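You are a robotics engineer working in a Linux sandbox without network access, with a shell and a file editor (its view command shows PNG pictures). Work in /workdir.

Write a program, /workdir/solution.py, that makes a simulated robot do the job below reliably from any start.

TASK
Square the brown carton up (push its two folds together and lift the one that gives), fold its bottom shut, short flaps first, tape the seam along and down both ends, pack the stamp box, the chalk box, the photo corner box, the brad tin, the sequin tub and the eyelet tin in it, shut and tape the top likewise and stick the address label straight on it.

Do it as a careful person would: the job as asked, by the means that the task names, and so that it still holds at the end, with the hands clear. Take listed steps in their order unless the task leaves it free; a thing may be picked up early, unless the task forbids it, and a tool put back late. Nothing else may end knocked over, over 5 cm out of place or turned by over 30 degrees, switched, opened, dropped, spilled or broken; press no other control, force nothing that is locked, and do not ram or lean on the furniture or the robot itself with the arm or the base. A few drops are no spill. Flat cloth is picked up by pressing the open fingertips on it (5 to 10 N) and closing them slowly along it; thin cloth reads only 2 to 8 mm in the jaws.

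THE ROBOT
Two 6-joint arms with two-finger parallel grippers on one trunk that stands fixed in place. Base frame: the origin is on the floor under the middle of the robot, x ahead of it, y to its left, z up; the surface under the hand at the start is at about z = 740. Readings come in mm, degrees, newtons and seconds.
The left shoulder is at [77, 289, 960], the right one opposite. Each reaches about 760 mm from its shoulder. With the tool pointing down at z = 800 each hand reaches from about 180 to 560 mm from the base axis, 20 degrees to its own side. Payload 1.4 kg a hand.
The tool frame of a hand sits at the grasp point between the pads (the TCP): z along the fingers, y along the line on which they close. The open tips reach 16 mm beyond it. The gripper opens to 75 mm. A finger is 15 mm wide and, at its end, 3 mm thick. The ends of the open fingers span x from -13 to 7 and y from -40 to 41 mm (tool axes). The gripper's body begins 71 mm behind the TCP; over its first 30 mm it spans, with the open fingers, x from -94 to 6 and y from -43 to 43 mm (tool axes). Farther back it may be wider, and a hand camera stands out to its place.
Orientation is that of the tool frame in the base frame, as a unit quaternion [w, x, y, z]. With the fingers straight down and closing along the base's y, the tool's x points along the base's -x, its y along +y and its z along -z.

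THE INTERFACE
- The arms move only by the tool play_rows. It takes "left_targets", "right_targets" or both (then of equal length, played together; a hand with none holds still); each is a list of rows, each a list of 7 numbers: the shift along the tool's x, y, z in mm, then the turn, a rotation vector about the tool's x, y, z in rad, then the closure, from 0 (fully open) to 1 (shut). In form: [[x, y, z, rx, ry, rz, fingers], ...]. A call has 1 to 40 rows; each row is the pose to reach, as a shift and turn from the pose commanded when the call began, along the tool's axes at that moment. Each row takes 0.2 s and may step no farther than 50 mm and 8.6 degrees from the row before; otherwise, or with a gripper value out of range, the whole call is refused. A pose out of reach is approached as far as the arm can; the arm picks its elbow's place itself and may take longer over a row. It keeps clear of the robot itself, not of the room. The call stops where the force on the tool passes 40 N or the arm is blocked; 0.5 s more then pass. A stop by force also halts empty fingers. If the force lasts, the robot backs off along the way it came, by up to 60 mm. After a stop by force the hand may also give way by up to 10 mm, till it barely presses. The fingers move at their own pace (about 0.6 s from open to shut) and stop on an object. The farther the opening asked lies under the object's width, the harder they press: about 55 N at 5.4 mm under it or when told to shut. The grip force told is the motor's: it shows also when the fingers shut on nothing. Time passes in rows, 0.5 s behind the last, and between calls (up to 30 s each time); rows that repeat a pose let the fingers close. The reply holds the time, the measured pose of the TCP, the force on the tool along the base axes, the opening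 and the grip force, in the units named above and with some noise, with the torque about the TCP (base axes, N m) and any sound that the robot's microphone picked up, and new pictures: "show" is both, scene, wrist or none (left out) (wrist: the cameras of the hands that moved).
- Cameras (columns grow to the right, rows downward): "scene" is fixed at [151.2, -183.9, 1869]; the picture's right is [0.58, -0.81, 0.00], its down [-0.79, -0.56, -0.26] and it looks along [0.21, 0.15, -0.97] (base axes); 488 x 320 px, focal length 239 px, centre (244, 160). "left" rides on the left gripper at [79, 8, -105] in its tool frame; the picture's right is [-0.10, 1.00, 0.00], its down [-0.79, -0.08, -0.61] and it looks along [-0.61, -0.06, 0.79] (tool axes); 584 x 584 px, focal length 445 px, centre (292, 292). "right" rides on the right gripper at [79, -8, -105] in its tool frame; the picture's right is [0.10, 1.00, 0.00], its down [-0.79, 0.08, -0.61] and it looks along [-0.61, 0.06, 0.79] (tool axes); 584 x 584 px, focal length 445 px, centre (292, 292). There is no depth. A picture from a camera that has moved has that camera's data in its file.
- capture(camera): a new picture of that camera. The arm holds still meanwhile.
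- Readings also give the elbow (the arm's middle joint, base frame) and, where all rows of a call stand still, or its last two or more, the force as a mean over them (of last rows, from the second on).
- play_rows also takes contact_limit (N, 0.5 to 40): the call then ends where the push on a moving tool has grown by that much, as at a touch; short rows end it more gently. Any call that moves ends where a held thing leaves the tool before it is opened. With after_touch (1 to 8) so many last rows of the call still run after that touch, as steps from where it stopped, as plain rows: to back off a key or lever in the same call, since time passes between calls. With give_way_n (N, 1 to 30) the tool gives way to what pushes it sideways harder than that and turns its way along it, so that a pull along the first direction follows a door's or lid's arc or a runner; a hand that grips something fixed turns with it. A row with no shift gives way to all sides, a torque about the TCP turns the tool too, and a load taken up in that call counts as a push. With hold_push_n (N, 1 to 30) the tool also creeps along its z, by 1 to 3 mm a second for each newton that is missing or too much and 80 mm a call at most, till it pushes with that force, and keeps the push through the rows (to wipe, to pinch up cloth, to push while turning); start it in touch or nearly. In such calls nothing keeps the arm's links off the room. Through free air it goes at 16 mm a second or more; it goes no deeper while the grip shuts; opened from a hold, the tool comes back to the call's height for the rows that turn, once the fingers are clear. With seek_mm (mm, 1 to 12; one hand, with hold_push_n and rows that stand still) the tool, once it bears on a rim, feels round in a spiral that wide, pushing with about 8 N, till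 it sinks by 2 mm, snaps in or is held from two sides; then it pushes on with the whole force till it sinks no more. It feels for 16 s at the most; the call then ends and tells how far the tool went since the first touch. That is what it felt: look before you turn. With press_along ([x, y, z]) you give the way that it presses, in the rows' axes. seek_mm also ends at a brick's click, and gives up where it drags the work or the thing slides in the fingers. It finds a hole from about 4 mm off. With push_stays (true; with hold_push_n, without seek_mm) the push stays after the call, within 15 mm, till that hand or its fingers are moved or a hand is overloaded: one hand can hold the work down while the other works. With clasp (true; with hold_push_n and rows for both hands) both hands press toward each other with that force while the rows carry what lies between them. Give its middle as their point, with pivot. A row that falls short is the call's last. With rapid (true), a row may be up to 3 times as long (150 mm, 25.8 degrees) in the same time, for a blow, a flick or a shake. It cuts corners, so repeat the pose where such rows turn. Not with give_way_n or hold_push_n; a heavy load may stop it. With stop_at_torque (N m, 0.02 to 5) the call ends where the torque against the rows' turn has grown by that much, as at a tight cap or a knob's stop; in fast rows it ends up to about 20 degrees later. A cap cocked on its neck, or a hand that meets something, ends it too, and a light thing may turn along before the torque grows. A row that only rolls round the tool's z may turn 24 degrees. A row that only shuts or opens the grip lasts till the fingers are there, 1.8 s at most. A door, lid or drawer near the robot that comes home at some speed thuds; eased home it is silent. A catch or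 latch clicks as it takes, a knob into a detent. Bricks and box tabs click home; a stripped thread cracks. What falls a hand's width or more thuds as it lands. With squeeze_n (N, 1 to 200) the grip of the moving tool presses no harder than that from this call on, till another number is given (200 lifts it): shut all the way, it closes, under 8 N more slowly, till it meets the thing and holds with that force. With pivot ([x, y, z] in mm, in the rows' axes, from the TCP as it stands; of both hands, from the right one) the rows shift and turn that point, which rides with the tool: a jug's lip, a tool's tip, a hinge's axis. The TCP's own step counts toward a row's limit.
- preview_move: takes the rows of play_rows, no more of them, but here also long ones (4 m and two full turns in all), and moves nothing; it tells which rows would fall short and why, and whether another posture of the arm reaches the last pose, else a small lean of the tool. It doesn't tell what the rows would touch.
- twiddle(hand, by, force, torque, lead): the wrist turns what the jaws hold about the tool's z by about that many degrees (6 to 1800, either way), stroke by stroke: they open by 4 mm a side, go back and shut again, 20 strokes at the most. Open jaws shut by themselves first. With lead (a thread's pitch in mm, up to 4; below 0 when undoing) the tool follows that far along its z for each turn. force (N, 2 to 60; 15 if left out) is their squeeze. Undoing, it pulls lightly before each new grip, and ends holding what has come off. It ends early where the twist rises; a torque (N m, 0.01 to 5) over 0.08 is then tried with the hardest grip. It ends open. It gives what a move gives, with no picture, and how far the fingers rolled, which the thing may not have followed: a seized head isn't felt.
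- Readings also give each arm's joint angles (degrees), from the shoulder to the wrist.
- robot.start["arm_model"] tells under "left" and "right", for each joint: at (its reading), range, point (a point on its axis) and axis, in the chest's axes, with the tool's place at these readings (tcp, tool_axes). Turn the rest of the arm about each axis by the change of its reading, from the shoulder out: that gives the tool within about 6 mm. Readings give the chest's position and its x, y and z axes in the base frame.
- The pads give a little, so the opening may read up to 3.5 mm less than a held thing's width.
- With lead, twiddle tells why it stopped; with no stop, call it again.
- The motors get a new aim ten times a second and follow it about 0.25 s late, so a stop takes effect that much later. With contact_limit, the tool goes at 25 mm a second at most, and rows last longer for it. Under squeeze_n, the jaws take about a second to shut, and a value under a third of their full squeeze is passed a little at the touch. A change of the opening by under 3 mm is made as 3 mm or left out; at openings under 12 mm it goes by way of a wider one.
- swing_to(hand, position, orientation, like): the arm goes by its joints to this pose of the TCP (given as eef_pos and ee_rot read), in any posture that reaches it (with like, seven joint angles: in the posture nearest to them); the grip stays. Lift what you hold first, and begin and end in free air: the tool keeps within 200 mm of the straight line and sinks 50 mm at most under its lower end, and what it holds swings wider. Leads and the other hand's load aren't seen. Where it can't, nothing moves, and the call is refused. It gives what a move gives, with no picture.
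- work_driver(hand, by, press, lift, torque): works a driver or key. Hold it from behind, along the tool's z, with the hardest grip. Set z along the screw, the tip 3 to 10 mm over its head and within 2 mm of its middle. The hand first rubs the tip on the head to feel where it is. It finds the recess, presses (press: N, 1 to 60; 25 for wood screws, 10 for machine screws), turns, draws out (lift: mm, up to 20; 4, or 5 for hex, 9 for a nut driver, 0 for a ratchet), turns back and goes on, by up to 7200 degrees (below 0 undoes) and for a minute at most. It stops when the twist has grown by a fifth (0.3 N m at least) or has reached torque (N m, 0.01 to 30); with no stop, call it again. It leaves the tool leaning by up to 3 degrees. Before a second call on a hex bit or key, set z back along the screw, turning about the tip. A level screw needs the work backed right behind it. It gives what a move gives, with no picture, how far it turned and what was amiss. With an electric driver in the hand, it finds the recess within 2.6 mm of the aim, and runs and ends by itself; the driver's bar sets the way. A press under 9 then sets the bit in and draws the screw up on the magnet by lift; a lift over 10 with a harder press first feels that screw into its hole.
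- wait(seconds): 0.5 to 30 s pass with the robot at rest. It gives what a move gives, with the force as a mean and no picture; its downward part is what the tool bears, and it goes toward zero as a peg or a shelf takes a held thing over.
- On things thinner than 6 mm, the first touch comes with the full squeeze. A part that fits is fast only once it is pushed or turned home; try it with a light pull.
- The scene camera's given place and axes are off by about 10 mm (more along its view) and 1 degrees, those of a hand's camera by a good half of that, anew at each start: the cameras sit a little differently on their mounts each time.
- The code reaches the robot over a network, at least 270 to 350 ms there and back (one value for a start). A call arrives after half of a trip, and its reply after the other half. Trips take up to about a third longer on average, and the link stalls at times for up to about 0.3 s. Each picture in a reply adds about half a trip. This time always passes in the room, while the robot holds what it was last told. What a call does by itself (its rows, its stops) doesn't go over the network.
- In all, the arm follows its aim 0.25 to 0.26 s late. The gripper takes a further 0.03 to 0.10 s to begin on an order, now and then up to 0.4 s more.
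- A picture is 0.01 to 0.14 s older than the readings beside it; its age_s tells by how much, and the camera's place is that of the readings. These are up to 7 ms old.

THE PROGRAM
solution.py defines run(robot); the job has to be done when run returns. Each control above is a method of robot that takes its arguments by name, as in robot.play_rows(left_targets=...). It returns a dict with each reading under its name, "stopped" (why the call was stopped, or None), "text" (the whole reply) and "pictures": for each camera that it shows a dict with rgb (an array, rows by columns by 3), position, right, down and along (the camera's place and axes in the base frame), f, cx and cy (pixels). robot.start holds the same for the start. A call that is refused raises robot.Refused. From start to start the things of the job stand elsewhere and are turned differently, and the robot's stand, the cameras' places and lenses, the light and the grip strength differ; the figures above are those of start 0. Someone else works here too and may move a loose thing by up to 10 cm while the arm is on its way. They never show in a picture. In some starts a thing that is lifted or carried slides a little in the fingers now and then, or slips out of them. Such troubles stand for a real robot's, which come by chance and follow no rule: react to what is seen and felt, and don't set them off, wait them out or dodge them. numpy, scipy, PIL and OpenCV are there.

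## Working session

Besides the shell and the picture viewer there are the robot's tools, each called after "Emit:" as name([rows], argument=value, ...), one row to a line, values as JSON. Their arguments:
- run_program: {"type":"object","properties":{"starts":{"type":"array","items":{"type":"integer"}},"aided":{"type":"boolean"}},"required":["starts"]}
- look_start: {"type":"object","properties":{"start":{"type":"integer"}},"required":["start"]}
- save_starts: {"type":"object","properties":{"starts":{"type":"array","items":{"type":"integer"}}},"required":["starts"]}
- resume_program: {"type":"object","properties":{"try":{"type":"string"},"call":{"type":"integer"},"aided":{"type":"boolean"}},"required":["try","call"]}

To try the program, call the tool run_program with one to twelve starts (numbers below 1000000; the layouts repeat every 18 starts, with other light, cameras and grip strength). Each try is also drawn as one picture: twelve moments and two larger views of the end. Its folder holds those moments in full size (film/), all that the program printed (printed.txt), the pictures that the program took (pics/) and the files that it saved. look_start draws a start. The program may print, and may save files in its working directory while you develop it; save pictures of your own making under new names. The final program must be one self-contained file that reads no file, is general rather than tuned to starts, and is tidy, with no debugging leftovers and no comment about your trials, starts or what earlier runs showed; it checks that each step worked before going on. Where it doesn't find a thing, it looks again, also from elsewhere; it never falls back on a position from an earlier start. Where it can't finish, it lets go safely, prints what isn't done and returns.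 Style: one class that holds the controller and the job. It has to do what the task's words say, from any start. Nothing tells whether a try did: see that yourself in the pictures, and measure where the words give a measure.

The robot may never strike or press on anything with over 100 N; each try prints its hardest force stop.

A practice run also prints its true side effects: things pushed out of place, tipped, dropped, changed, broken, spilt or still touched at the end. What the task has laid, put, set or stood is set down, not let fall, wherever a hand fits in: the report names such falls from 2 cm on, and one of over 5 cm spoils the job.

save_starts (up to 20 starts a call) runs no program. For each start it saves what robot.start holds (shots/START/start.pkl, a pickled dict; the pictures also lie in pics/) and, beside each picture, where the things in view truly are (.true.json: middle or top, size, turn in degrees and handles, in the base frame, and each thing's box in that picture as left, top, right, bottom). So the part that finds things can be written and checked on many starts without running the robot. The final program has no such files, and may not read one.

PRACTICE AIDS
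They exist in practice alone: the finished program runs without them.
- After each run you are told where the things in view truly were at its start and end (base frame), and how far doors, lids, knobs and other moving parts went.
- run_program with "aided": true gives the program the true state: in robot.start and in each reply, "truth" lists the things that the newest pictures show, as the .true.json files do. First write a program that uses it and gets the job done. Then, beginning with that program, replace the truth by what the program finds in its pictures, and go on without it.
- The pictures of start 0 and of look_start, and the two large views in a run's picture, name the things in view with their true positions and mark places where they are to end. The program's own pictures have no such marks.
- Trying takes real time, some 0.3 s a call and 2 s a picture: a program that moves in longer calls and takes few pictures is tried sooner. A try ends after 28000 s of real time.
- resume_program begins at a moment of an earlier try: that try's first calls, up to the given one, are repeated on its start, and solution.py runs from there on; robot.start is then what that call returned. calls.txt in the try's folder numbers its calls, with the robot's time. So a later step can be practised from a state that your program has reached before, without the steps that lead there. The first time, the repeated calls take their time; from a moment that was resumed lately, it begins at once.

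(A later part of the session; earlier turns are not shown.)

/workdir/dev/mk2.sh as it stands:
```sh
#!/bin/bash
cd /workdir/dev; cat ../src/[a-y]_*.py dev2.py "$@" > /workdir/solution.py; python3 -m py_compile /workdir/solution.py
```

```bash
sleep 560; cd /workdir/dev; cat t2b.txt t2c.txt
```

```text
3 set_a:ch shift:ch tape[392 10 28 19 55 55 -87] r17 <10 fold_short_f {cmd: 5}> <11 fold_long_fl {cmd: 5}> tape[392 10 28 17 55 54 -86] r17 press(0, 25, 90)r30 <15 pack {feede: -4}> <16 pack {stamp: 4}> set_a:br tape[411 78 40 24 55 60 -88] r8 <22 fold_short_f {cmd: 5}> <23 fold_long_fl {cmd: 3}> tape[411 78 40 17 55 61 -88] r8 press(0, 25, 90)r30 <24 tape_seam {cmd: -5}> label(35, -35, 0, -1) <25 stick_label {feede: -15}> 1507s cpu96
9 set_a:ph <4 clear_away {feede: 6}> tape[395  9 28 23 54 59 -86] r15 <10 fold_short_f {cmd: -4}> <11 fold_long_fl {cmd: -6}> tape[395  9 28 23 55 58 -86] r16 press(0, 25, 90)r30 <12 tape_seam {cmd: 6}> <16 pack {stamp: 3}> tape[412 79 37 30 55 60 -88] r6 <22 fold_short_f {cmd: -3}> <23 fold_long_fl {cmd: -9}> tape[412 79 37 28 55 62 -88] r7 press(0, 25, 90)r30 <24 tape_seam {cmd: 1}> label(25, -35, 0, -1) <25 stick_label {feede: -16}> 1485s cpu92
11 tape[395 12 28 20 55 55 -86] r17 <10 fold_short_f {cmd: 3}> <11 fold_long_fl {cmd: -3}> tape[395 12 28 18 55 54 -86] r17 press(0, 25, 90)r30 shift:st set_a:st tape[421 52 36 20 55 61 -87] r11 <22 fold_short_f {cmd: 2}> <23 fold_long_fl {cmd: -4}> tape[421 52 36 19 55 61 -87] r11 press(0, 25, 90)r30 <24 tape_seam {cmd: -4}> label(35, -35, 0, 1) <25 stick_label {feede: -15}> 1486s cpu89
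13 set_a:st set_a:ch set_a:se tape[385 15 31 26 55 58 -86] r17 <10 fold_short_f {cmd: -1}> <11 fold_long_fl {cmd: -10}> tape[385 15 31 23 55 58 -88] r17 press(0, 25, 90)r30 <12 tape_seam {cmd: 8}> tape[432 22 32 24 55 62 -84] r11 <22 fold_short_f {cmd: -1}> <23 fold_long_fl {cmd: -8}> tape[432 22 32 22 55 62 -85] r12 press(0, 25, 90)r30 <24 tape_seam {cmd: -7}> label(25, -35, 0, 1) <25 stick_label {feede: -16}> 1530s cpu95
4 set_a:ch set_a:ph set_a:se tape[401  4 26 16 55 48 -86] r19 <10 fold_short_f {cmd: 7}> <11 fold_long_fl {cmd: -7}> tape[401  4 26 16 55 48 -86] r19 press(0, 25, 90)r30 <12 tape_seam {cmd: 8}> tape[431 13 32 19 55 55 -87] r14 <23 fold_long_fl {cmd: -6}> tape[431 13 32 20 55 58 -87] r14 press(0, 25, 90)r30 <24 tape_seam {cmd: 3}> label(25, -35, 0, -1) <25 stick_label {feede: -16}> 1550s cpu94
5 set_a:ph set_a:ey tape[393 11 29 18 54 54 -86] r17 <11 fold_long_fl {cmd: 2}> tape[393 11 29 17 55 53 -87] r17 press(0, 25, 90)r30 <12 tape_seam {cmd: 8}> set_a:se tape[434  5 31 23 54 58 -87] r14 <23 fold_long_fl {cmd: 5}> tape[434  5 31 20 55 58 -87] r14 press(0, 25, 90)r30 <24 tape_seam {cmd: 2}> label(25, -35, 0, -1) <25 stick_label {feede: -16}> 1530s cpu86
7 set_a:st set_a:ch set_a:ph tape[402 -7 26 24 56 59 -85] r15 <10 fold_short_f {cmd: -8}> <11 fold_long_fl {cmd: -9}> tape[402 -7 26 24 55 58 -88] r16 press(0, 25, 90)r30 <12 tape_seam {cmd: 5}> set_a:st <15 pack {photo: 3}> tape[444 16 29 17 55 58 -81] r11 <22 fold_short_f {cmd: -9}> <23 fold_long_fl {cmd: -10}> tape[444 16 29 17 55 59 -81] r11 press(0, 25, 90)r30 <24 tape_seam {cmd: -10}> label(25, -35, 0, -1) <25 stick_label {feede: -16, cmd: 0}> 1532s cpu102
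8 set_a:st tape[397 14 28 17 55 51 -87] r17 <10 fold_short_f {cmd: 4}> <11 fold_long_fl {cmd: -7}> tape[397 14 28 16 55 52 -85] r17 press(0, 25, 90)r30 shift:ph tape[439 10 27 15 55 51 -88] r14 <23 fold_long_fl {cmd: -6}> tape[439 10 27 15 54 51 -88] r14 press(0, 25, 90)r30 <24 tape_seam {cmd: -5}> label(25, -35, 0, -1) <25 stick_label {feede: -16, cmd: 6}> 1480s cpu94
10 set_a:st set_a:ch tape[393 12 27 18 55 54 -86] r17 <10 fold_short_f {cmd: 6}> <11 fold_long_fl {cmd: -1}> tape[393 12 27 15 55 50 -86] r17 press(0, 25, 90)r30 set_a:ph tape[430 24 33 18 55 57 -86] r13 <22 fold_short_f {cmd: 8}> <23 fold_long_fl {cmd: -1}> tape[430 24 33 19 55 57 -86] r14 press(0, 25, 90)r30 <24 tape_seam {cmd: -5}> label(25, -35, 0, -1) <25 stick_label {feede: -16, cmd: 7}> 1526s cpu95
12 set_a:se <6 clear_away {feede: 4}> <9 stand_up {cmd: 6}> tape[397 10 29 23 55 58 -85] r17 <10 fold_short_f {cmd: -2}> <11 fold_long_fl {cmd: -8}> tape[397 10 29 21 55 56 -86] r17 press(0, 25, 90)r30 <12 tape_seam {cmd: 6}> set_a:ch <16 pack {stamp: 4}> tape[440 26 31 21 55 58 -82] r13 <22 fold_short_f {cmd: 0}> <23 fold_long_fl {cmd: -9}> tape[440 26 31 20 55 58 -82] r13 press(0, 25, 90)r30 <24 tape_seam {cmd: -1}> label(25, -35, 0, -1) <25 stick_label {feede: -16, cmd: 6}> 1502s cpu92
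14 set_a:ch shift:ch set_a:ph tape[442 41 31 17 54 58 -87] r12 <10 fold_short_f {cmd: 0}> <11 fold_long_fl {cmd: -6}> tape[442 41 31 15 55 57 -86] r12 press(0, 25, 90)r30 <12 tape_seam {cmd: 0}> set_a:se <19 pack {feede: 3}> tape[444  9 29 20 55 58 -84] r14 <22 fold_short_f {cmd: 2}> <23 fold_long_fl {cmd: -6}> tape[444  9 29 16 55 56 -84] r15 press(0, 25, 90)r30 <24 tape_seam {cmd: -1}> label(25, -35, 0, -1) <25 stick_label {feede: -16, cmd: 4}> 1520s cpu92
15 tape[443 27 30 15 53 56 -72] r12 <10 fold_short_f {cmd: 4}> <11 fold_long_fl {cmd: -7}> tape[443 27 30 16 55 58 -87] r12 press(0, 25, 90)r30 <12 tape_seam {cmd: -2}> shift:ch set_a:ch <16 pack {stamp: 4}> tape[444  8 29 16 54 55 -85] r15 <22 fold_short_f {cmd: 7}> <23 fold_long_fl {cmd: -7}> tape[444  8 29 15 55 55 -84] r15 press(0, 25, 90)r30 <24 tape_seam {cmd: -3}> label(25, -35, -10, -1) <25 stick_label {feede: -16, cmd: 4}> 1454s cpu83
```

```bash
cd /workdir/dev; ./mk2.sh gs.py g7.py; cat gs.py g7.py; wc -l ../solution.py; df -h /workdir | tail -1; cat t2b.txt t2c.txt | tail -2 | cut -c1-300
```

```text
def steps_until(j,last,verbose={}):
    for i,(tag,f,*args) in enumerate(j.steps()+[('tidy',j.tidy_up)]):
        if getattr(j,'stage',0)<=i<=last:
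            j.stage=i;VERBOSE[0]=verbose.get(i,0)
            if not j.attempt(f,*args):print('FAILED',i,tag);break
            j.stage=i+1
    print('time',j.reading['time'])
import builtins
def print(*a,**k):
    s=' '.join(str(x) for x in a)
    with open('dev.txt','a') as f:f.write(s+'\n')
    if s.startswith(('In ','FAILED','Not done','While','The ','Traceback','time')) or 'Error' in s:builtins.print(s[:230] if 'Error' not in s else s)
def gun_err(j,tag):
    if 'truth' not in j.reading:return
    j.note(j.robot.capture(camera='scene'));t=j.robot.T.get('red tape gun')
    if t and t['n']==j.robot.n and 'handles' in t:
        p,R=j.pose('left');h=j.held['left'];G=R@h.axes;o=p+R@h.origin
        print('  gun',tag,'handle',(t['handles'][0]-o)@G,'middle',(t['centre']-o)@G-GUN_MIDDLE,'tilt',t['tilt'])
    t=j.robot.T.get('carton')
    if t and t['n']==j.robot.n:
        e=min((t['centre']-panels(j.box)[f'box wall {k}'].centre for k in(1,3)),key=np.linalg.norm);print('  boxoff',tag,e@turn(Z,j.box.yaw),round(wrap(t['yaw']-j.box.yaw,180),1))
_roll=Job.roll
def roll(j,*a,**k):
    _roll(j,*a,**k);print('   ',j.robot.n,a[1:3],j.roller().round(),j.steering.round(),np.round(j.reading['left_wrist_force']@turn(Z,j.box.yaw)))
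    if a[1:3] in((-131,-44),(-80,12),(80,12)):gun_err(j,a[1])
Job.roll=roll
_bl=Job.is_taped
def bl(j):b=_bl(j);print('  taped',b);return b
Job.is_taped=bl
_cf=Job.crack_folds
def cf(j,d):print('  crack',d);return _cf(j,d)
Job.crack_folds=cf
_li=Job.look_inside
def li(j):_li(j);print('  inside',[n for n in ITEMS if n in j.blocks and within(plan_of(j.box),j.blocks[n].centre[:2])])
Job.look_inside=li
_fl=Job.find_laid_label
def fl(j):p=_fl(j);print('  label',p if p is None else np.r_[(vec(*p[:2],0)-top_of(j.box))@turn(Z,j.box.yaw)[:,:2],p[2]-j.box.yaw]);return p
Job.find_laid_label=fl
_bd=Job.bend
def bd(j,*a):
    g=_bd(j,*a);l=[x[2] for x in j.robot.log[-6:] if x[0]=='play_rows'];print('  bend',a,g,'calls',[round(max(r['left_width'],0) if 'left_targets' in k else r['right_width']) for n,k,r in j.robot.log[-6:] if n=='play_rows']);return g
Job.bend=bd
def experiment(j):
    steps_until(j,27)
    if j.stage<27:j.attempt(j.tidy_up)
_hf=Job.hold_flaps
def hf(j,*a):
    try:_hf(j,*a)
    finally:print('  held',(j.touch_point('right')-top_of(j.box))@turn(Z,j.box.yaw),vec(*a),'place',j.taping_place)
Job.hold_flaps=hf
2331 ../solution.py
/dev/vda        252G  9.9G   72G  13% /
14 set_a:ch shift:ch set_a:ph tape[442 41 31 17 54 58 -87] r12 <10 fold_short_f {cmd: 0}> <11 fold_long_fl {cmd: -6}> tape[442 41 31 15 55 57 -86] r12 press(0, 25, 90)r30 <12 tape_seam {cmd: 0}> set_a:se <19 pack {feede: 3}> tape[444  9 29 20 55 58 -84] r14 <22 fold_short_f {cmd: 2}> <23 fold_long_f
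15 tape[443 27 30 15 53 56 -72] r12 <10 fold_short_f {cmd: 4}> <11 fold_long_fl {cmd: -7}> tape[443 27 30 16 55 58 -87] r12 press(0, 25, 90)r30 <12 tape_seam {cmd: -2}> shift:ch set_a:ch <16 pack {stamp: 4}> tape[444  8 29 16 54 55 -85] r15 <22 fold_short_f {cmd: 7}> <23 fold_long_fl {cmd: -7}> tape
```

Emit:
run_program(starts=[71,55,63,65,66,68,69,64,57,56,54,67], aided=true)

```text
start 71: the program ran to its end; ended at 1190 s after 483 calls; force stops 0; side effects: none; picture: runs/131_start71/film.png
truly, at the start (base frame, mm): brown carton middle [325.0, 70.0, 743.0], turned -90.0 degrees; stamp box middle [215.0, -266.0, 755.0], turned 18.0 degrees; brown carton inside top [280.0, 70.0, 825.0], turned -90.0 degrees; photo corner box middle [487.0, 21.0, 758.0], turned 83.0 degrees; brad tin middle [326.0, -375.0, 752.0], turned -107.0 degrees; sequin tub middle [413.0, -235.0, 760.0], turned -68.0 degrees; eyelet tin middle [517.0, 445.0, 755.0], turned -70.0 degrees; address label middle [445.0, -408.0, 815.0], turned -90.0 degrees; brown carton left wall middle [325.0, 100.0, 750.0], turned to 2.0 degrees (shut 90.0, open 0.0); brown carton left bottom flap middle [238.0, 100.0, 750.0], turned to 0.0 degrees (shut 90.0, open 0.0); brown carton left top flap middle [412.0, 100.0, 750.0], turned to 0.0 degrees (shut 90.0, open 0.0); brown carton front bottom flap middle [234.0, 70.0, 743.0], turned to 0.0 degrees (shut 90.0, open 0.0); brown carton front top flap middle [416.0, 70.0, 743.0], turned to 0.0 degrees (shut 90.0, open 0.0); red tape gun middle [349.0, 272.0, 769.0], turned 0.0 degrees; brown carton back wall middle [325.0, -90.0, 753.0], turned to 178.0 degrees (shut 90.0, open 0.0); brown carton back bottom flap middle [234.0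, -90.0, 753.0], turned to 0.0 degrees (shut 90.0, open 0.0)
truly, at the end (base frame, mm): brown carton middle [327.0, -33.0, 794.0], turned 120.0 degrees; stamp box middle [215.0, -266.0, 755.0], turned 18.0 degrees; chalk box middle [278.0, -507.0, 751.0], turned -77.0 degrees; photo corner box middle [341.0, -293.0, 757.0], turned -90.0 degrees; brad tin middle [326.0, -375.0, 752.0], turned -107.0 degrees; sequin tub middle [413.0, -235.0, 760.0], turned -68.0 degrees; eyelet tin middle [517.0, 445.0, 755.0], turned -70.0 degrees; address label middle [445.0, -408.0, 815.0], turned -90.0 degrees; red tape gun middle [367.0, 272.0, 769.0], turned 0.0 degrees; brown carton right top flap middle [341.0, 106.0, 881.0], turned to 1.2 degrees (shut 90.0, open 0.0); label feeder middle [471.0, -408.0, 777.0], turned -90.0 degrees; brown carton right wall middle [341.0, 107.0, 794.0], turned to 88.5 degrees (shut 90.0, open 0.0); brown carton front top flap middle [328.0, -33.0, 885.0], turned to 1.1 degrees (shut 90.0, open 0.0); brown carton left top flap middle [453.0, -86.0, 881.0], turned to 0.9 degrees (shut 90.0, open 0.0); brown carton left wall middle [453.0, -87.0, 794.0], turned to 88.5 degrees (shut 90.0, open 0.0); brown carton back wall middle [466.0, 53.0, 794.0], turned to 91.5 degrees (shut 90.0, open 0.0)
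truly, parts that move: brown carton left wall turns from 90 (shut) to 0 (open) degrees: 2 at the start, 2 to 135 on the way, 88.5 at the end; brown carton left bottom flap turns from 90 (shut) to 0 (open) degrees: 0 at the start, 0 to 152 on the way, 89.8 at the end; brown carton left top flap turns from 90 (shut) to 0 (open) degrees: 0 at the start, 0 to 2.8 on the way, 0.9 at the end; brown carton front bottom flap turns from 90 (shut) to 0 (open) degrees: 0 at the start, -3.9 to 90.3 on the way, 90.1 at the end; brown carton front top flap turns from 90 (shut) to 0 (open) degrees: 0 at the start, 0 to 2.8 on the way, 1.1 at the end; brown carton back wall turns from 90 (shut) to 0 (open) degrees: 178 at the start, 45 to 178 on the way, 91.5 at the end; brown carton back bottom flap turns from 90 (shut) to 0 (open) degrees: 0 at the start, -4.6 to 90.3 on the way, 89.9 at the end; brown carton back top flap turns from 90 (shut) to 0 (open) degrees: 0 at the start, -0.2 to 1.3 on the way, 0 at the end
In pack, the stamp box is out of reach.
In pack, the stamp box is out of reach.
In pack, the stamp box is out of reach.
In pack, the stamp box is out of reach.
In pack, the stamp box is out of reach.
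In pack, the stamp box is out of reach.
In pack, the stamp box is out of reach.
In pack, the stamp box is out of reach.
FAILED 15 packing the stamp box
time 1152.4

start 55: the program ran to its end; ended at 1795 s after 679 calls; force stops 1, the hardest at 40 N; side effects: none; picture: runs/131_start55/film.png
truly, at the start (base frame, mm): brown carton middle [325.0, 70.0, 743.0], turned -90.0 degrees; stamp box middle [219.0, -313.0, 755.0], turned 95.0 degrees; brown carton inside top [280.0, 70.0, 825.0], turned -90.0 degrees; chalk box middle [358.0, -280.0, 751.0], turned -110.0 degrees; photo corner box middle [498.0, -302.0, 757.0], turned 98.0 degrees; brad tin middle [348.0, -384.0, 752.0], turned -78.0 degrees; sequin tub middle [362.0, -471.0, 759.0], turned 23.0 degrees; eyelet tin middle [542.0, 438.0, 755.0], turned 54.0 degrees; address label middle [445.0, -408.0, 815.0], turned -90.0 degrees; brown carton left bottom flap middle [238.0, 100.0, 750.0], turned to 0.0 degrees (shut 90.0, open 0.0); brown carton front bottom flap middle [234.0, 70.0, 743.0], turned to 0.0 degrees (shut 90.0, open 0.0); brown carton left wall middle [325.0, 100.0, 750.0], turned to 2.0 degrees (shut 90.0, open 0.0); brown carton back bottom flap middle [234.0, -90.0, 753.0], turned to 0.0 degrees (shut 90.0, open 0.0); brown carton back wall middle [325.0, -90.0, 753.0], turned to 178.0 degrees (shut 90.0, open 0.0); brown carton left top flap middle [412.0, 100.0, 750.0], turned to 0.0 degrees (shut 90.0, open 0.0); brown carton front top flap middle [416.0, 70.0, 743.0], turned to 0.0 degrees (shut 90.0, open 0.0)
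truly, at the end (base frame, mm): brown carton middle [360.0, 121.0, 794.0], turned 40.0 degrees; address label middle [436.0, 29.0, 846.0], turned -50.0 degrees; red tape gun middle [370.0, 270.0, 769.0], turned 0.0 degrees; label feeder middle [471.0, -408.0, 777.0], turned -90.0 degrees; brown carton front top flap middle [386.0, 89.0, 844.0], turned to 90.1 degrees (shut 90.0, open 0.0); brown carton right top flap middle [467.0, 103.0, 841.0], turned to 90.0 degrees (shut 90.0, open 0.0); brown carton right wall middle [499.0, 129.0, 794.0], turned to 89.7 degrees (shut 90.0, open 0.0); brown carton back top flap middle [439.0, 26.0, 844.0], turned to 90.3 degrees (shut 90.0, open 0.0); brown carton back wall middle [465.0, -5.0, 794.0], turned to 90.3 degrees (shut 90.0, open 0.0)
truly, parts that move: brown carton left bottom flap turns from 90 (shut) to 0 (open) degrees: 0 at the start, -0.4 to 151.9 on the way, 89.7 at the end; brown carton front bottom flap turns from 90 (shut) to 0 (open) degrees: 0 at the start, -3.4 to 90.3 on the way, 90 at the end; brown carton left wall turns from 90 (shut) to 0 (open) degrees: 2 at the start, 2 to 135 on the way, 89.7 at the end; brown carton back bottom flap turns from 90 (shut) to 0 (open) degrees: 0 at the start, -5.1 to 90.4 on the way, 90 at the end; brown carton back wall turns from 90 (shut) to 0 (open) degrees: 178 at the start, 45 to 178 on the way, 90.3 at the end; brown carton left top flap turns from 90 (shut) to 0 (open) degrees: 0 at the start, -0.4 to 139 on the way, 90 at the end; brown carton front top flap turns from 90 (shut) to 0 (open) degrees: 0 at the start, 0 to 90.3 on the way, 90.1 at the end; brown carton back top flap turns from 90 (shut) to 0 (open) degrees: 0 at the start, -0.7 to 90.3 on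 the way, 90.3 at the end
In pack, the photo corner box is caught on its way down.
In fold_long_flaps, a move was stopped (a pose was out of reach).
time 1795.0

start 63: the program ran to its end; ended at 1917 s after 720 calls; force stops 1, the hardest at 40 N; side effects: none; picture: runs/131_start63/film.png
truly, at the start (base frame, mm): brown carton middle [346.0, 58.0, 743.0], turned -52.0 degrees; stamp box middle [277.0, -289.0, 755.0], turned -93.0 degrees; brown carton inside top [310.0, 31.0, 825.0], turned -52.0 degrees; chalk box middle [353.0, -326.0, 751.0], turned -87.0 degrees; photo corner box middle [440.0, -252.0, 758.0], turned 46.0 degrees; brad tin middle [441.0, -333.0, 752.0], turned 94.0 degrees; sequin tub middle [425.0, -429.0, 759.0], turned 6.0 degrees; eyelet tin middle [541.0, 438.0, 755.0], turned 102.0 degrees; address label middle [553.0, -318.0, 815.0], turned -107.0 degrees; brown carton left wall middle [327.0, 82.0, 750.0], turned to 2.0 degrees (shut 90.0, open 0.0); brown carton left top flap middle [396.0, 136.0, 750.0], turned to 0.0 degrees (shut 90.0, open 0.0); brown carton left bottom flap middle [258.0, 28.0, 750.0], turned to 0.0 degrees (shut 90.0, open 0.0); brown carton front top flap middle [417.0, 115.0, 743.0], turned to 0.0 degrees (shut 90.0, open 0.0); brown carton front bottom flap middle [274.0, 2.0, 743.0], turned to 0.0 degrees (shut 90.0, open 0.0); brown carton back bottom flap middle [373.0, -124.0, 753.0], turned to 0.0 degrees (shut 90.0, open 0.0); brown carton back wall middle [444.0, -67.0, 753.0], turned to 178.0 degrees (shut 90.0, open 0.0)
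truly, at the end (base frame, mm): brown carton middle [373.0, 148.0, 794.0], turned 36.0 degrees; address label middle [445.0, 45.0, 846.0], turned -56.0 degrees; red tape gun middle [408.0, 293.0, 769.0], turned -6.0 degrees; brown carton front top flap middle [397.0, 115.0, 845.0], turned to 90.0 degrees (shut 90.0, open 0.0); brown carton right top flap middle [480.0, 124.0, 841.0], turned to 90.0 degrees (shut 90.0, open 0.0); brown carton back top flap middle [447.0, 49.0, 844.0], turned to 90.2 degrees (shut 90.0, open 0.0); label feeder middle [578.0, -326.0, 777.0], turned -107.0 degrees; brown carton left wall middle [332.0, 16.0, 794.0], turned to 89.7 degrees (shut 90.0, open 0.0)
truly, parts that move: brown carton left wall turns from 90 (shut) to 0 (open) degrees: 2 at the start, 2 to 135 on the way, 89.7 at the end; brown carton left top flap turns from 90 (shut) to 0 (open) degrees: 0 at the start, -0.5 to 139 on the way, 90 at the end; brown carton left bottom flap turns from 90 (shut) to 0 (open) degrees: 0 at the start, -0.1 to 155.5 on the way, 89.7 at the end; brown carton front top flap turns from 90 (shut) to 0 (open) degrees: 0 at the start, -0.2 to 90.3 on the way, 90 at the end; brown carton front bottom flap turns from 90 (shut) to 0 (open) degrees: 0 at the start, -2.9 to 90.4 on the way, 90 at the end; brown carton back bottom flap turns from 90 (shut) to 0 (open) degrees: 0 at the start, -2.8 to 90.3 on the way, 90 at the end; brown carton back wall turns from 90 (shut) to 0 (open) degrees: 178 at the start, 45 to 178 on the way, 90.3 at the end; brown carton back top flap turns from 90 (shut) to 0 (open) degrees: 0 at the start, -0.4 to 90.3 on the way, 90.2 at the end
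In square_up, a move was stopped (stopped in row 23 (left hand): the force on the tool passed its limit at 40 N (the readings are from after the stop); the commanded pose is now the measured one).
time 1917.1

start 65: the program ran to its end; ended at 2202 s after 831 calls; force stops 0; side effects: none; picture: runs/131_start65/film.png
truly, at the start (base frame, mm): brown carton middle [446.0, 47.0, 743.0], turned -90.0 degrees; stamp box middle [255.0, -267.0, 756.0], turned -34.0 degrees; brown carton inside top [401.0, 47.0, 825.0], turned -90.0 degrees; chalk box middle [400.0, -475.0, 751.0], turned -94.0 degrees; photo corner box middle [284.0, -368.0, 757.0], turned -89.0 degrees; brad tin middle [267.0, -501.0, 752.0], turned 26.0 degrees; sequin tub middle [385.0, -295.0, 759.0], turned -32.0 degrees; eyelet tin middle [542.0, 408.0, 755.0], turned 28.0 degrees; address label middle [486.0, -343.0, 815.0], turned -85.0 degrees; brown carton front bottom flap middle [354.0, 47.0, 743.0], turned to 0.0 degrees (shut 90.0, open 0.0); brown carton left bottom flap middle [358.0, 77.0, 750.0], turned to 0.0 degrees (shut 90.0, open 0.0); brown carton back bottom flap middle [355.0, -113.0, 753.0], turned to 0.0 degrees (shut 90.0, open 0.0); brown carton right bottom flap middle [359.0, -143.0, 746.0], turned to -0.0 degrees (shut 90.0, open 0.0); brown carton left wall middle [445.0, 77.0, 750.0], turned to 2.0 degrees (shut 90.0, open 0.0); brown carton right wall middle [446.0, -143.0, 746.0], turned to 2.0 degrees (shut 90.0, open 0.0); label feeder middle [512.0, -341.0, 777.0], turned -85.0 degrees
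truly, at the end (base frame, mm): brown carton middle [382.0, 128.0, 794.0], turned 37.0 degrees; address label middle [453.0, 33.0, 846.0], turned -55.0 degrees; red tape gun middle [400.0, 271.0, 769.0], turned -1.0 degrees; brown carton front top flap middle [406.0, 95.0, 845.0], turned to 90.1 degrees (shut 90.0, open 0.0); label feeder middle [512.0, -341.0, 777.0], turned -85.0 degrees; brown carton right top flap middle [488.0, 105.0, 841.0], turned to 89.9 degrees (shut 90.0, open 0.0); brown carton right wall middle [521.0, 129.0, 794.0], turned to 89.7 degrees (shut 90.0, open 0.0); brown carton back top flap middle [456.0, 30.0, 844.0], turned to 90.2 degrees (shut 90.0, open 0.0); brown carton left wall middle [341.0, -4.0, 794.0], turned to 89.7 degrees (shut 90.0, open 0.0); brown carton back wall middle [480.0, -3.0, 794.0], turned to 90.3 degrees (shut 90.0, open 0.0)
truly, parts that move: brown carton front bottom flap turns from 90 (shut) to 0 (open) degrees: 0 at the start, -3.8 to 90.3 on the way, 90 at the end; brown carton left bottom flap turns from 90 (shut) to 0 (open) degrees: 0 at the start, -0.4 to 154.4 on the way, 89.7 at the end; brown carton back bottom flap turns from 90 (shut) to 0 (open) degrees: 0 at the start, -4.4 to 90.3 on the way, 90 at the end; brown carton right bottom flap turns from 90 (shut) to 0 (open) degrees: -0 at the start, -0 to 145.9 on the way, 89.7 at the end; brown carton left wall turns from 90 (shut) to 0 (open) degrees: 2 at the start, 2 to 135 on the way, 89.7 at the end; brown carton right wall turns from 90 (shut) to 0 (open) degrees: 2 at the start, 2 to 135 on the way, 89.7 at the end; brown carton back wall turns from 90 (shut) to 0 (open) degrees: 178 at the start, 45 to 178 on the way, 90.3 at the end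; brown carton left top flap turns from 90 (shut) to 0 (open) degrees: 0 at the start, 0 to 139 on the way, 89.9 at the end
In pack, the photo corner box is not between the fingers.
In tape_seam, a move was stopped (stopped in row 6 (left hand): the held thing left the tool; the commanded pose is now the measured one).
time 2202.1

start 66: the program ran to its end; ended at 2009 s after 753 calls; force stops 0; side effects: none; picture: runs/131_start66/film.png
truly, at the start (base frame, mm): stamp box middle [353.0, -275.0, 755.0], turned 127.0 degrees; brown carton inside top [491.0, 105.0, 825.0], turned -117.0 degrees; chalk box middle [351.0, -366.0, 751.0], turned -7.0 degrees; photo corner box middle [447.0, -244.0, 757.0], turned -142.0 degrees; brad tin middle [480.0, -356.0, 752.0], turned -13.0 degrees; sequin tub middle [553.0, -240.0, 759.0], turned 161.0 degrees; eyelet tin middle [670.0, 567.0, 755.0], turned 40.0 degrees; address label middle [653.0, -304.0, 815.0], turned -78.0 degrees; brown carton right wall middle [446.0, -85.0, 746.0], turned to 2.0 degrees (shut 90.0, open 0.0); brown carton right bottom flap middle [368.0, -46.0, 746.0], turned to -0.0 degrees (shut 90.0, open 0.0); brown carton back wall middle [460.0, -58.0, 753.0], turned to 178.0 degrees (shut 90.0, open 0.0); brown carton back bottom flap middle [378.0, -17.0, 753.0], turned to 0.0 degrees (shut 90.0, open 0.0); brown carton right top flap middle [525.0, -124.0, 746.0], turned to -0.0 degrees (shut 90.0, open 0.0); brown carton back top flap middle [542.0, -99.0, 753.0], turned to 0.0 degrees (shut 90.0, open 0.0); brown carton front bottom flap middle [450.0, 126.0, 743.0], turned to 0.0 degrees (shut 90.0, open 0.0); brown carton left bottom flap middle [467.0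, 151.0, 750.0], turned to 0.0 degrees (shut 90.0, open 0.0)
truly, at the end (base frame, mm): brown carton middle [481.0, -56.0, 794.0], turned -150.0 degrees; address label middle [456.0, -18.0, 846.0], turned -61.0 degrees; brown carton back wall middle [400.0, 86.0, 794.0], turned to 90.3 degrees (shut 90.0, open 0.0); red tape gun middle [515.0, 396.0, 769.0], turned -8.0 degrees; brown carton back top flap middle [420.0, 50.0, 845.0], turned to 90.0 degrees (shut 90.0, open 0.0); brown carton right wall middle [343.0, -40.0, 794.0], turned to 89.7 degrees (shut 90.0, open 0.0); brown carton front top flap middle [461.0, -21.0, 844.0], turned to 90.2 degrees (shut 90.0, open 0.0); brown carton left wall middle [538.0, 70.0, 794.0], turned to 89.7 degrees (shut 90.0, open 0.0)
truly, parts that move: brown carton right wall turns from 90 (shut) to 0 (open) degrees: 2 at the start, 2 to 135 on the way, 89.7 at the end; brown carton right bottom flap turns from 90 (shut) to 0 (open) degrees: -0 at the start, -0 to 146.1 on the way, 89.7 at the end; brown carton back wall turns from 90 (shut) to 0 (open) degrees: 178 at the start, 45 to 178 on the way, 90.3 at the end; brown carton back bottom flap turns from 90 (shut) to 0 (open) degrees: 0 at the start, -4 to 90.3 on the way, 90 at the end; brown carton right top flap turns from 90 (shut) to 0 (open) degrees: -0 at the start, -0 to 138.9 on the way, 89.9 at the end; brown carton back top flap turns from 90 (shut) to 0 (open) degrees: 0 at the start, -0.9 to 90.3 on the way, 90 at the end; brown carton front bottom flap turns from 90 (shut) to 0 (open) degrees: 0 at the start, -4.9 to 90.3 on the way, 90 at the end; brown carton left bottom flap turns from 90 (shut) to 0 (open) degrees: 0 at the start, 0 to 154.9 on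 the way, 89.7 at the end
time 2009.3

start 68: the program ran to its end; ended at 2618 s after 982 calls; force stops 0; side effects: none; picture: runs/131_start68/film.png
truly, at the start (base frame, mm): brown carton middle [490.0, 121.0, 743.0], turned -101.0 degrees; stamp box middle [443.0, -290.0, 755.0], turned -103.0 degrees; brown carton inside top [446.0, 130.0, 825.0], turned -101.0 degrees; chalk box middle [474.0, -189.0, 752.0], turned -35.0 degrees; photo corner box middle [579.0, -196.0, 758.0], turned -158.0 degrees; brad tin middle [372.0, -446.0, 752.0], turned -86.0 degrees; sequin tub middle [525.0, -338.0, 759.0], turned 179.0 degrees; eyelet tin middle [694.0, 460.0, 755.0], turned 10.0 degrees; address label middle [610.0, -375.0, 815.0], turned -91.0 degrees; brown carton right bottom flap middle [368.0, -49.0, 746.0], turned to -0.0 degrees (shut 90.0, open 0.0); brown carton back bottom flap middle [370.0, -19.0, 753.0], turned to 0.0 degrees (shut 90.0, open 0.0); brown carton right wall middle [454.0, -66.0, 746.0], turned to 2.0 degrees (shut 90.0, open 0.0); brown carton back wall middle [460.0, -36.0, 753.0], turned to 178.0 degrees (shut 90.0, open 0.0); brown carton front bottom flap middle [400.0, 138.0, 743.0], turned to 0.0 degrees (shut 90.0, open 0.0); brown carton left bottom flap middle [410.0, 167.0, 750.0], turned to 0.0 degrees (shut 90.0, open 0.0); brown carton right top flap middle [540.0, -82.0, 746.0], turned to -0.0 degrees (shut 90.0, open 0.0)
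truly, at the end (base frame, mm): brown carton middle [414.0, 88.0, 794.0], turned 28.0 degrees; brown carton front top flap middle [433.0, 52.0, 844.0], turned to 90.1 degrees (shut 90.0, open 0.0); red tape gun middle [535.0, 330.0, 769.0], turned -3.0 degrees; brown carton left wall middle [353.0, -36.0, 794.0], turned to 89.7 degrees (shut 90.0, open 0.0); brown carton back top flap middle [472.0, -21.0, 844.0], turned to 90.3 degrees (shut 90.0, open 0.0); brown carton back wall middle [491.0, -57.0, 794.0], turned to 90.2 degrees (shut 90.0, open 0.0); label feeder middle [636.0, -376.0, 777.0], turned -91.0 degrees; brown carton right wall middle [551.0, 68.0, 794.0], turned to 89.7 degrees (shut 90.0, open 0.0)
truly, parts that move: brown carton right bottom flap turns from 90 (shut) to 0 (open) degrees: -0 at the start, -0 to 144.7 on the way, 89.7 at the end; brown carton back bottom flap turns from 90 (shut) to 0 (open) degrees: 0 at the start, -6.2 to 90.3 on the way, 90 at the end; brown carton right wall turns from 90 (shut) to 0 (open) degrees: 2 at the start, 2 to 135 on the way, 89.7 at the end; brown carton back wall turns from 90 (shut) to 0 (open) degrees: 178 at the start, 45 to 178 on the way, 90.2 at the end; brown carton front bottom flap turns from 90 (shut) to 0 (open) degrees: 0 at the start, -7.3 to 90.4 on the way, 90 at the end; brown carton left bottom flap turns from 90 (shut) to 0 (open) degrees: 0 at the start, 0 to 153.5 on the way, 89.7 at the end; brown carton right top flap turns from 90 (shut) to 0 (open) degrees: -0 at the start, -0 to 139 on the way, 90 at the end; brown carton left wall turns from 90 (shut) to 0 (open) degrees: 2 at the start, 2 to 135 on the way, 89.7 at the end
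In tape_seam, a move was stopped (stopped in row 5 (left hand): the arm was blocked (arm near the other arm); the commanded pose is now the measured one).
In tape_seam, the left hand cannot reach [ 701.  169. 1076.].
In tape_seam, there is no room for taping.
In tape_seam, the left hand cannot reach [ 699.  165. 1073.].
In tape_seam, the left hand cannot reach [ 700.  161. 1067.].
time 2618.3

start 69: the program ran to its end; ended at 2649 s after 976 calls; force stops 1, the hardest at 40 N; side effects: none; picture: runs/131_start69/film.png
truly, at the start (base frame, mm): brown carton middle [472.0, 37.0, 743.0], turned -79.0 degrees; stamp box middle [415.0, -396.0, 755.0], turned -94.0 degrees; brown carton inside top [429.0, 29.0, 825.0], turned -79.0 degrees; chalk box middle [637.0, -282.0, 751.0], turned 91.0 degrees; photo corner box middle [495.0, -282.0, 757.0], turned -118.0 degrees; brad tin middle [481.0, -530.0, 752.0], turned -146.0 degrees; sequin tub middle [560.0, -465.0, 759.0], turned -102.0 degrees; eyelet tin middle [629.0, 436.0, 755.0], turned -117.0 degrees; address label middle [685.0, -430.0, 815.0], turned -74.0 degrees; brown carton back bottom flap middle [412.0, -137.0, 753.0], turned to 0.0 degrees (shut 90.0, open 0.0); brown carton left bottom flap middle [381.0, 51.0, 750.0], turned to 0.0 degrees (shut 90.0, open 0.0); brown carton front bottom flap middle [383.0, 20.0, 743.0], turned to 0.0 degrees (shut 90.0, open 0.0); brown carton back wall middle [502.0, -120.0, 753.0], turned to 178.0 degrees (shut 90.0, open 0.0); brown carton left wall middle [467.0, 67.0, 750.0], turned to 2.0 degrees (shut 90.0, open 0.0); brown carton back top flap middle [592.0, -103.0, 753.0], turned to 0.0 degrees (shut 90.0, open 0.0); brown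 carton left top flap middle [553.0, 83.0, 750.0], turned to 0.0 degrees (shut 90.0, open 0.0)
truly, at the end (base frame, mm): brown carton middle [492.0, -60.0, 794.0], turned -152.0 degrees; address label middle [467.0, -25.0, 846.0], turned -63.0 degrees; brown carton back wall middle [415.0, 84.0, 794.0], turned to 90.3 degrees (shut 90.0, open 0.0); brown carton back top flap middle [434.0, 48.0, 845.0], turned to 89.9 degrees (shut 90.0, open 0.0); brown carton right wall middle [354.0, -40.0, 794.0], turned to 89.7 degrees (shut 90.0, open 0.0); brown carton front top flap middle [473.0, -24.0, 844.0], turned to 90.1 degrees (shut 90.0, open 0.0); red tape gun middle [596.0, 304.0, 769.0], turned -4.0 degrees
truly, parts that move: brown carton back bottom flap turns from 90 (shut) to 0 (open) degrees: 0 at the start, -9.7 to 90.3 on the way, 90 at the end; brown carton left bottom flap turns from 90 (shut) to 0 (open) degrees: 0 at the start, 0 to 150.7 on the way, 89.7 at the end; brown carton front bottom flap turns from 90 (shut) to 0 (open) degrees: 0 at the start, -6.1 to 90.3 on the way, 90 at the end; brown carton back wall turns from 90 (shut) to 0 (open) degrees: 178 at the start, 45 to 178 on the way, 90.3 at the end; brown carton left wall turns from 90 (shut) to 0 (open) degrees: 2 at the start, 2 to 135 on the way, 89.7 at the end; brown carton back top flap turns from 90 (shut) to 0 (open) degrees: 0 at the start, 0 to 90.3 on the way, 89.9 at the end; brown carton left top flap turns from 90 (shut) to 0 (open) degrees: 0 at the start, 0 to 139 on the way, 89.9 at the end; brown carton front top flap turns from 90 (shut) to 0 (open) degrees: 0 at the start, -0.7 to 90.3 on the way, 90.1 at the end
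In stand_up, the carton is not as it should be.
In stand_up, the carton is not as it should be.
In stand_up, the carton is not as it should be.
In stand_up, the carton is not as it should be.
In stand_up, the carton is not as it should be.
In stand_up, the carton is not as it should be.
In fold_short_flaps, the flap is not between the fingers.
In fold_short_flaps, the flap is not between the fingers.
In fold_short_flaps, no hand reaches the flap.
time 2648.6

start 64: the program ran to its end; ended at 1947 s after 731 calls; force stops 0; side effects: none; picture: runs/131_start64/film.png
truly, at the start (base frame, mm): brown carton middle [425.0, 120.0, 743.0], turned -90.0 degrees; stamp box middle [292.0, -210.0, 756.0], turned -115.0 degrees; brown carton inside top [380.0, 120.0, 825.0], turned -90.0 degrees; chalk box middle [455.0, -221.0, 752.0], turned 52.0 degrees; photo corner box middle [447.0, -447.0, 757.0], turned -46.0 degrees; brad tin middle [598.0, -246.0, 752.0], turned -57.0 degrees; sequin tub middle [318.0, -399.0, 759.0], turned -71.0 degrees; eyelet tin middle [584.0, 459.0, 755.0], turned -74.0 degrees; address label middle [545.0, -358.0, 815.0], turned -90.0 degrees; brown carton front bottom flap middle [334.0, 120.0, 743.0], turned to 0.0 degrees (shut 90.0, open 0.0); brown carton back bottom flap middle [334.0, -40.0, 753.0], turned to 0.0 degrees (shut 90.0, open 0.0); brown carton left bottom flap middle [338.0, 150.0, 750.0], turned to 0.0 degrees (shut 90.0, open 0.0); brown carton right bottom flap middle [338.0, -70.0, 746.0], turned to -0.0 degrees (shut 90.0, open 0.0); brown carton back wall middle [425.0, -40.0, 753.0], turned to 178.0 degrees (shut 90.0, open 0.0); brown carton left wall middle [425.0, 150.0, 750.0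], turned to 2.0 degrees (shut 90.0, open 0.0); brown carton right wall middle [425.0, -70.0, 746.0], turned to 2.0 degrees (shut 90.0, open 0.0)
truly, at the end (base frame, mm): brown carton middle [391.0, 93.0, 794.0], turned 33.0 degrees; address label middle [457.0, -13.0, 847.0], turned -58.0 degrees; red tape gun middle [447.0, 321.0, 769.0], turned 0.0 degrees; brown carton front top flap middle [413.0, 59.0, 844.0], turned to 90.1 degrees (shut 90.0, open 0.0); brown carton left wall middle [342.0, -36.0, 794.0], turned to 89.7 degrees (shut 90.0, open 0.0); label feeder middle [571.0, -358.0, 777.0], turned -90.0 degrees; brown carton right top flap middle [496.0, 63.0, 841.0], turned to 90.0 degrees (shut 90.0, open 0.0); brown carton back top flap middle [459.0, -10.0, 844.0], turned to 90.3 degrees (shut 90.0, open 0.0); brown carton back wall middle [481.0, -44.0, 794.0], turned to 90.3 degrees (shut 90.0, open 0.0); brown carton right wall middle [530.0, 86.0, 794.0], turned to 89.7 degrees (shut 90.0, open 0.0)
truly, parts that move: brown carton front bottom flap turns from 90 (shut) to 0 (open) degrees: 0 at the start, -3.4 to 90.5 on the way, 90 at the end; brown carton back bottom flap turns from 90 (shut) to 0 (open) degrees: 0 at the start, -2.7 to 90.4 on the way, 90 at the end; brown carton left bottom flap turns from 90 (shut) to 0 (open) degrees: 0 at the start, -0.2 to 155.6 on the way, 89.7 at the end; brown carton right bottom flap turns from 90 (shut) to 0 (open) degrees: -0 at the start, -0 to 148 on the way, 89.7 at the end; brown carton back wall turns from 90 (shut) to 0 (open) degrees: 178 at the start, 45 to 178 on the way, 90.3 at the end; brown carton left wall turns from 90 (shut) to 0 (open) degrees: 2 at the start, 2 to 135 on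 the way, 89.7 at the end; brown carton right wall turns from 90 (shut) to 0 (open) degrees: 2 at the start, 2 to 135 on the way, 89.7 at the end; brown carton left top flap turns from 90 (shut) to 0 (open) degrees: 0 at the start, -0.9 to 139 on the way, 90 at the end
time 1946.8

start 57: the program ran to its end; ended at 2180 s after 790 calls; force stops 0; side effects: none; picture: runs/131_start57/film.png
truly, at the start (base frame, mm): stamp box middle [389.0, -346.0, 755.0], turned -177.0 degrees; brown carton inside top [250.0, 106.0, 825.0], turned -80.0 degrees; chalk box middle [588.0, -211.0, 751.0], turned -75.0 degrees; photo corner box middle [292.0, -281.0, 757.0], turned -161.0 degrees; brad tin middle [242.0, -440.0, 752.0], turned 110.0 degrees; sequin tub middle [332.0, -457.0, 759.0], turned 123.0 degrees; eyelet tin middle [638.0, 382.0, 755.0], turned 112.0 degrees; address label middle [489.0, -401.0, 815.0], turned -88.0 degrees; brown carton left wall middle [289.0, 144.0, 750.0], turned to 2.0 degrees (shut 90.0, open 0.0); brown carton left bottom flap middle [203.0, 129.0, 750.0], turned to 0.0 degrees (shut 90.0, open 0.0); brown carton front bottom flap middle [204.0, 98.0, 743.0], turned to 0.0 degrees (shut 90.0, open 0.0); brown carton back wall middle [321.0, -44.0, 753.0], turned to 178.0 degrees (shut 90.0, open 0.0); brown carton back bottom flap middle [231.0, -59.0, 753.0], turned to 0.0 degrees (shut 90.0, open 0.0); brown carton left top flap middle [375.0, 158.0, 750.0], turned to 0.0 degrees (shut 90.0, open 0.0); brown carton front top flap middle [384.0, 129.0, 743.0], turned to 0.0 degrees (shut 90.0, open 0.0); brown carton right wall middle [327.0, -74.0, 746.0], turned to 2.0 degrees (shut 90.0, open 0.0)
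truly, at the end (base frame, mm): brown carton middle [365.0, 129.0, 794.0], turned 40.0 degrees; address label middle [440.0, 33.0, 847.0], turned -52.0 degrees; red tape gun middle [395.0, 356.0, 769.0], turned 19.0 degrees; brown carton front top flap middle [391.0, 98.0, 844.0], turned to 90.1 degrees (shut 90.0, open 0.0); label feeder middle [515.0, -400.0, 777.0], turned -88.0 degrees; brown carton right top flap middle [472.0, 112.0, 841.0], turned to 90.0 degrees (shut 90.0, open 0.0); brown carton right wall middle [504.0, 138.0, 794.0], turned to 89.7 degrees (shut 90.0, open 0.0); brown carton back top flap middle [444.0, 35.0, 844.0], turned to 90.3 degrees (shut 90.0, open 0.0)
truly, parts that move: brown carton left wall turns from 90 (shut) to 0 (open) degrees: 2 at the start, 2 to 135 on the way, 89.7 at the end; brown carton left bottom flap turns from 90 (shut) to 0 (open) degrees: 0 at the start, -0.4 to 152 on the way, 89.7 at the end; brown carton front bottom flap turns from 90 (shut) to 0 (open) degrees: 0 at the start, -2.8 to 90.3 on the way, 90 at the end; brown carton back wall turns from 90 (shut) to 0 (open) degrees: 178 at the start, 45 to 178 on the way, 90.2 at the end; brown carton back bottom flap turns from 90 (shut) to 0 (open) degrees: 0 at the start, -3.4 to 90.3 on the way, 90 at the end; brown carton left top flap turns from 90 (shut) to 0 (open) degrees: 0 at the start, -0.1 to 139 on the way, 90 at the end; brown carton front top flap turns from 90 (shut) to 0 (open) degrees: 0 at the start, -0.6 to 90.3 on the way, 90.1 at the end; brown carton right wall turns from 90 (shut) to 0 (open) degrees: 2 at the start, 2 to 135 on the way, 89.7 at the end
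time 2180.0

start 56: the program ran to its end; ended at 1890 s after 721 calls; force stops 0; side effects: none; picture: runs/131_start56/film.png
truly, at the start (base frame, mm): brown carton middle [313.0, 27.0, 743.0], turned -100.0 degrees; stamp box middle [204.0, -378.0, 755.0], turned -36.0 degrees; brown carton inside top [269.0, 35.0, 825.0], turned -100.0 degrees; chalk box middle [492.0, -150.0, 752.0], turned 15.0 degrees; photo corner box middle [266.0, -284.0, 757.0], turned -134.0 degrees; brad tin middle [214.0, -496.0, 752.0], turned 18.0 degrees; sequin tub middle [471.0, -332.0, 759.0], turned 52.0 degrees; eyelet tin middle [498.0, 423.0, 755.0], turned -52.0 degrees; address label middle [412.0, -466.0, 815.0], turned -69.0 degrees; brown carton left wall middle [318.0, 57.0, 750.0], turned to 2.0 degrees (shut 90.0, open 0.0); brown carton left bottom flap middle [232.0, 73.0, 750.0], turned to 0.0 degrees (shut 90.0, open 0.0); brown carton front bottom flap middle [223.0, 44.0, 743.0], turned to 0.0 degrees (shut 90.0, open 0.0); brown carton left top flap middle [404.0, 41.0, 750.0], turned to 0.0 degrees (shut 90.0, open 0.0); brown carton front top flap middle [403.0, 11.0, 743.0], turned to 0.0 degrees (shut 90.0, open 0.0); brown carton back wall middle [284.0, -130.0, 753.0], turned to 178.0 degrees (shut 90.0, open 0.0); brown carton back bottom flap middle [194.0, -114.0, 753.0], turned to 0.0 degrees (shut 90.0, open 0.0)
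truly, at the end (base frame, mm): address label middle [454.0, 52.0, 847.0], turned -49.0 degrees; red tape gun middle [400.0, 291.0, 769.0], turned 3.0 degrees; label feeder middle [436.0, -457.0, 777.0], turned -69.0 degrees; brown carton front top flap middle [406.0, 109.0, 844.0], turned to 90.2 degrees (shut 90.0, open 0.0); brown carton left top flap middle [376.0, 33.0, 841.0], turned to 89.9 degrees (shut 90.0, open 0.0); brown carton back top flap middle [458.0, 44.0, 844.0], turned to 90.2 degrees (shut 90.0, open 0.0); brown carton left wall middle [344.0, 7.0, 794.0], turned to 89.7 degrees (shut 90.0, open 0.0); brown carton back wall middle [483.0, 12.0, 794.0], turned to 90.3 degrees (shut 90.0, open 0.0)
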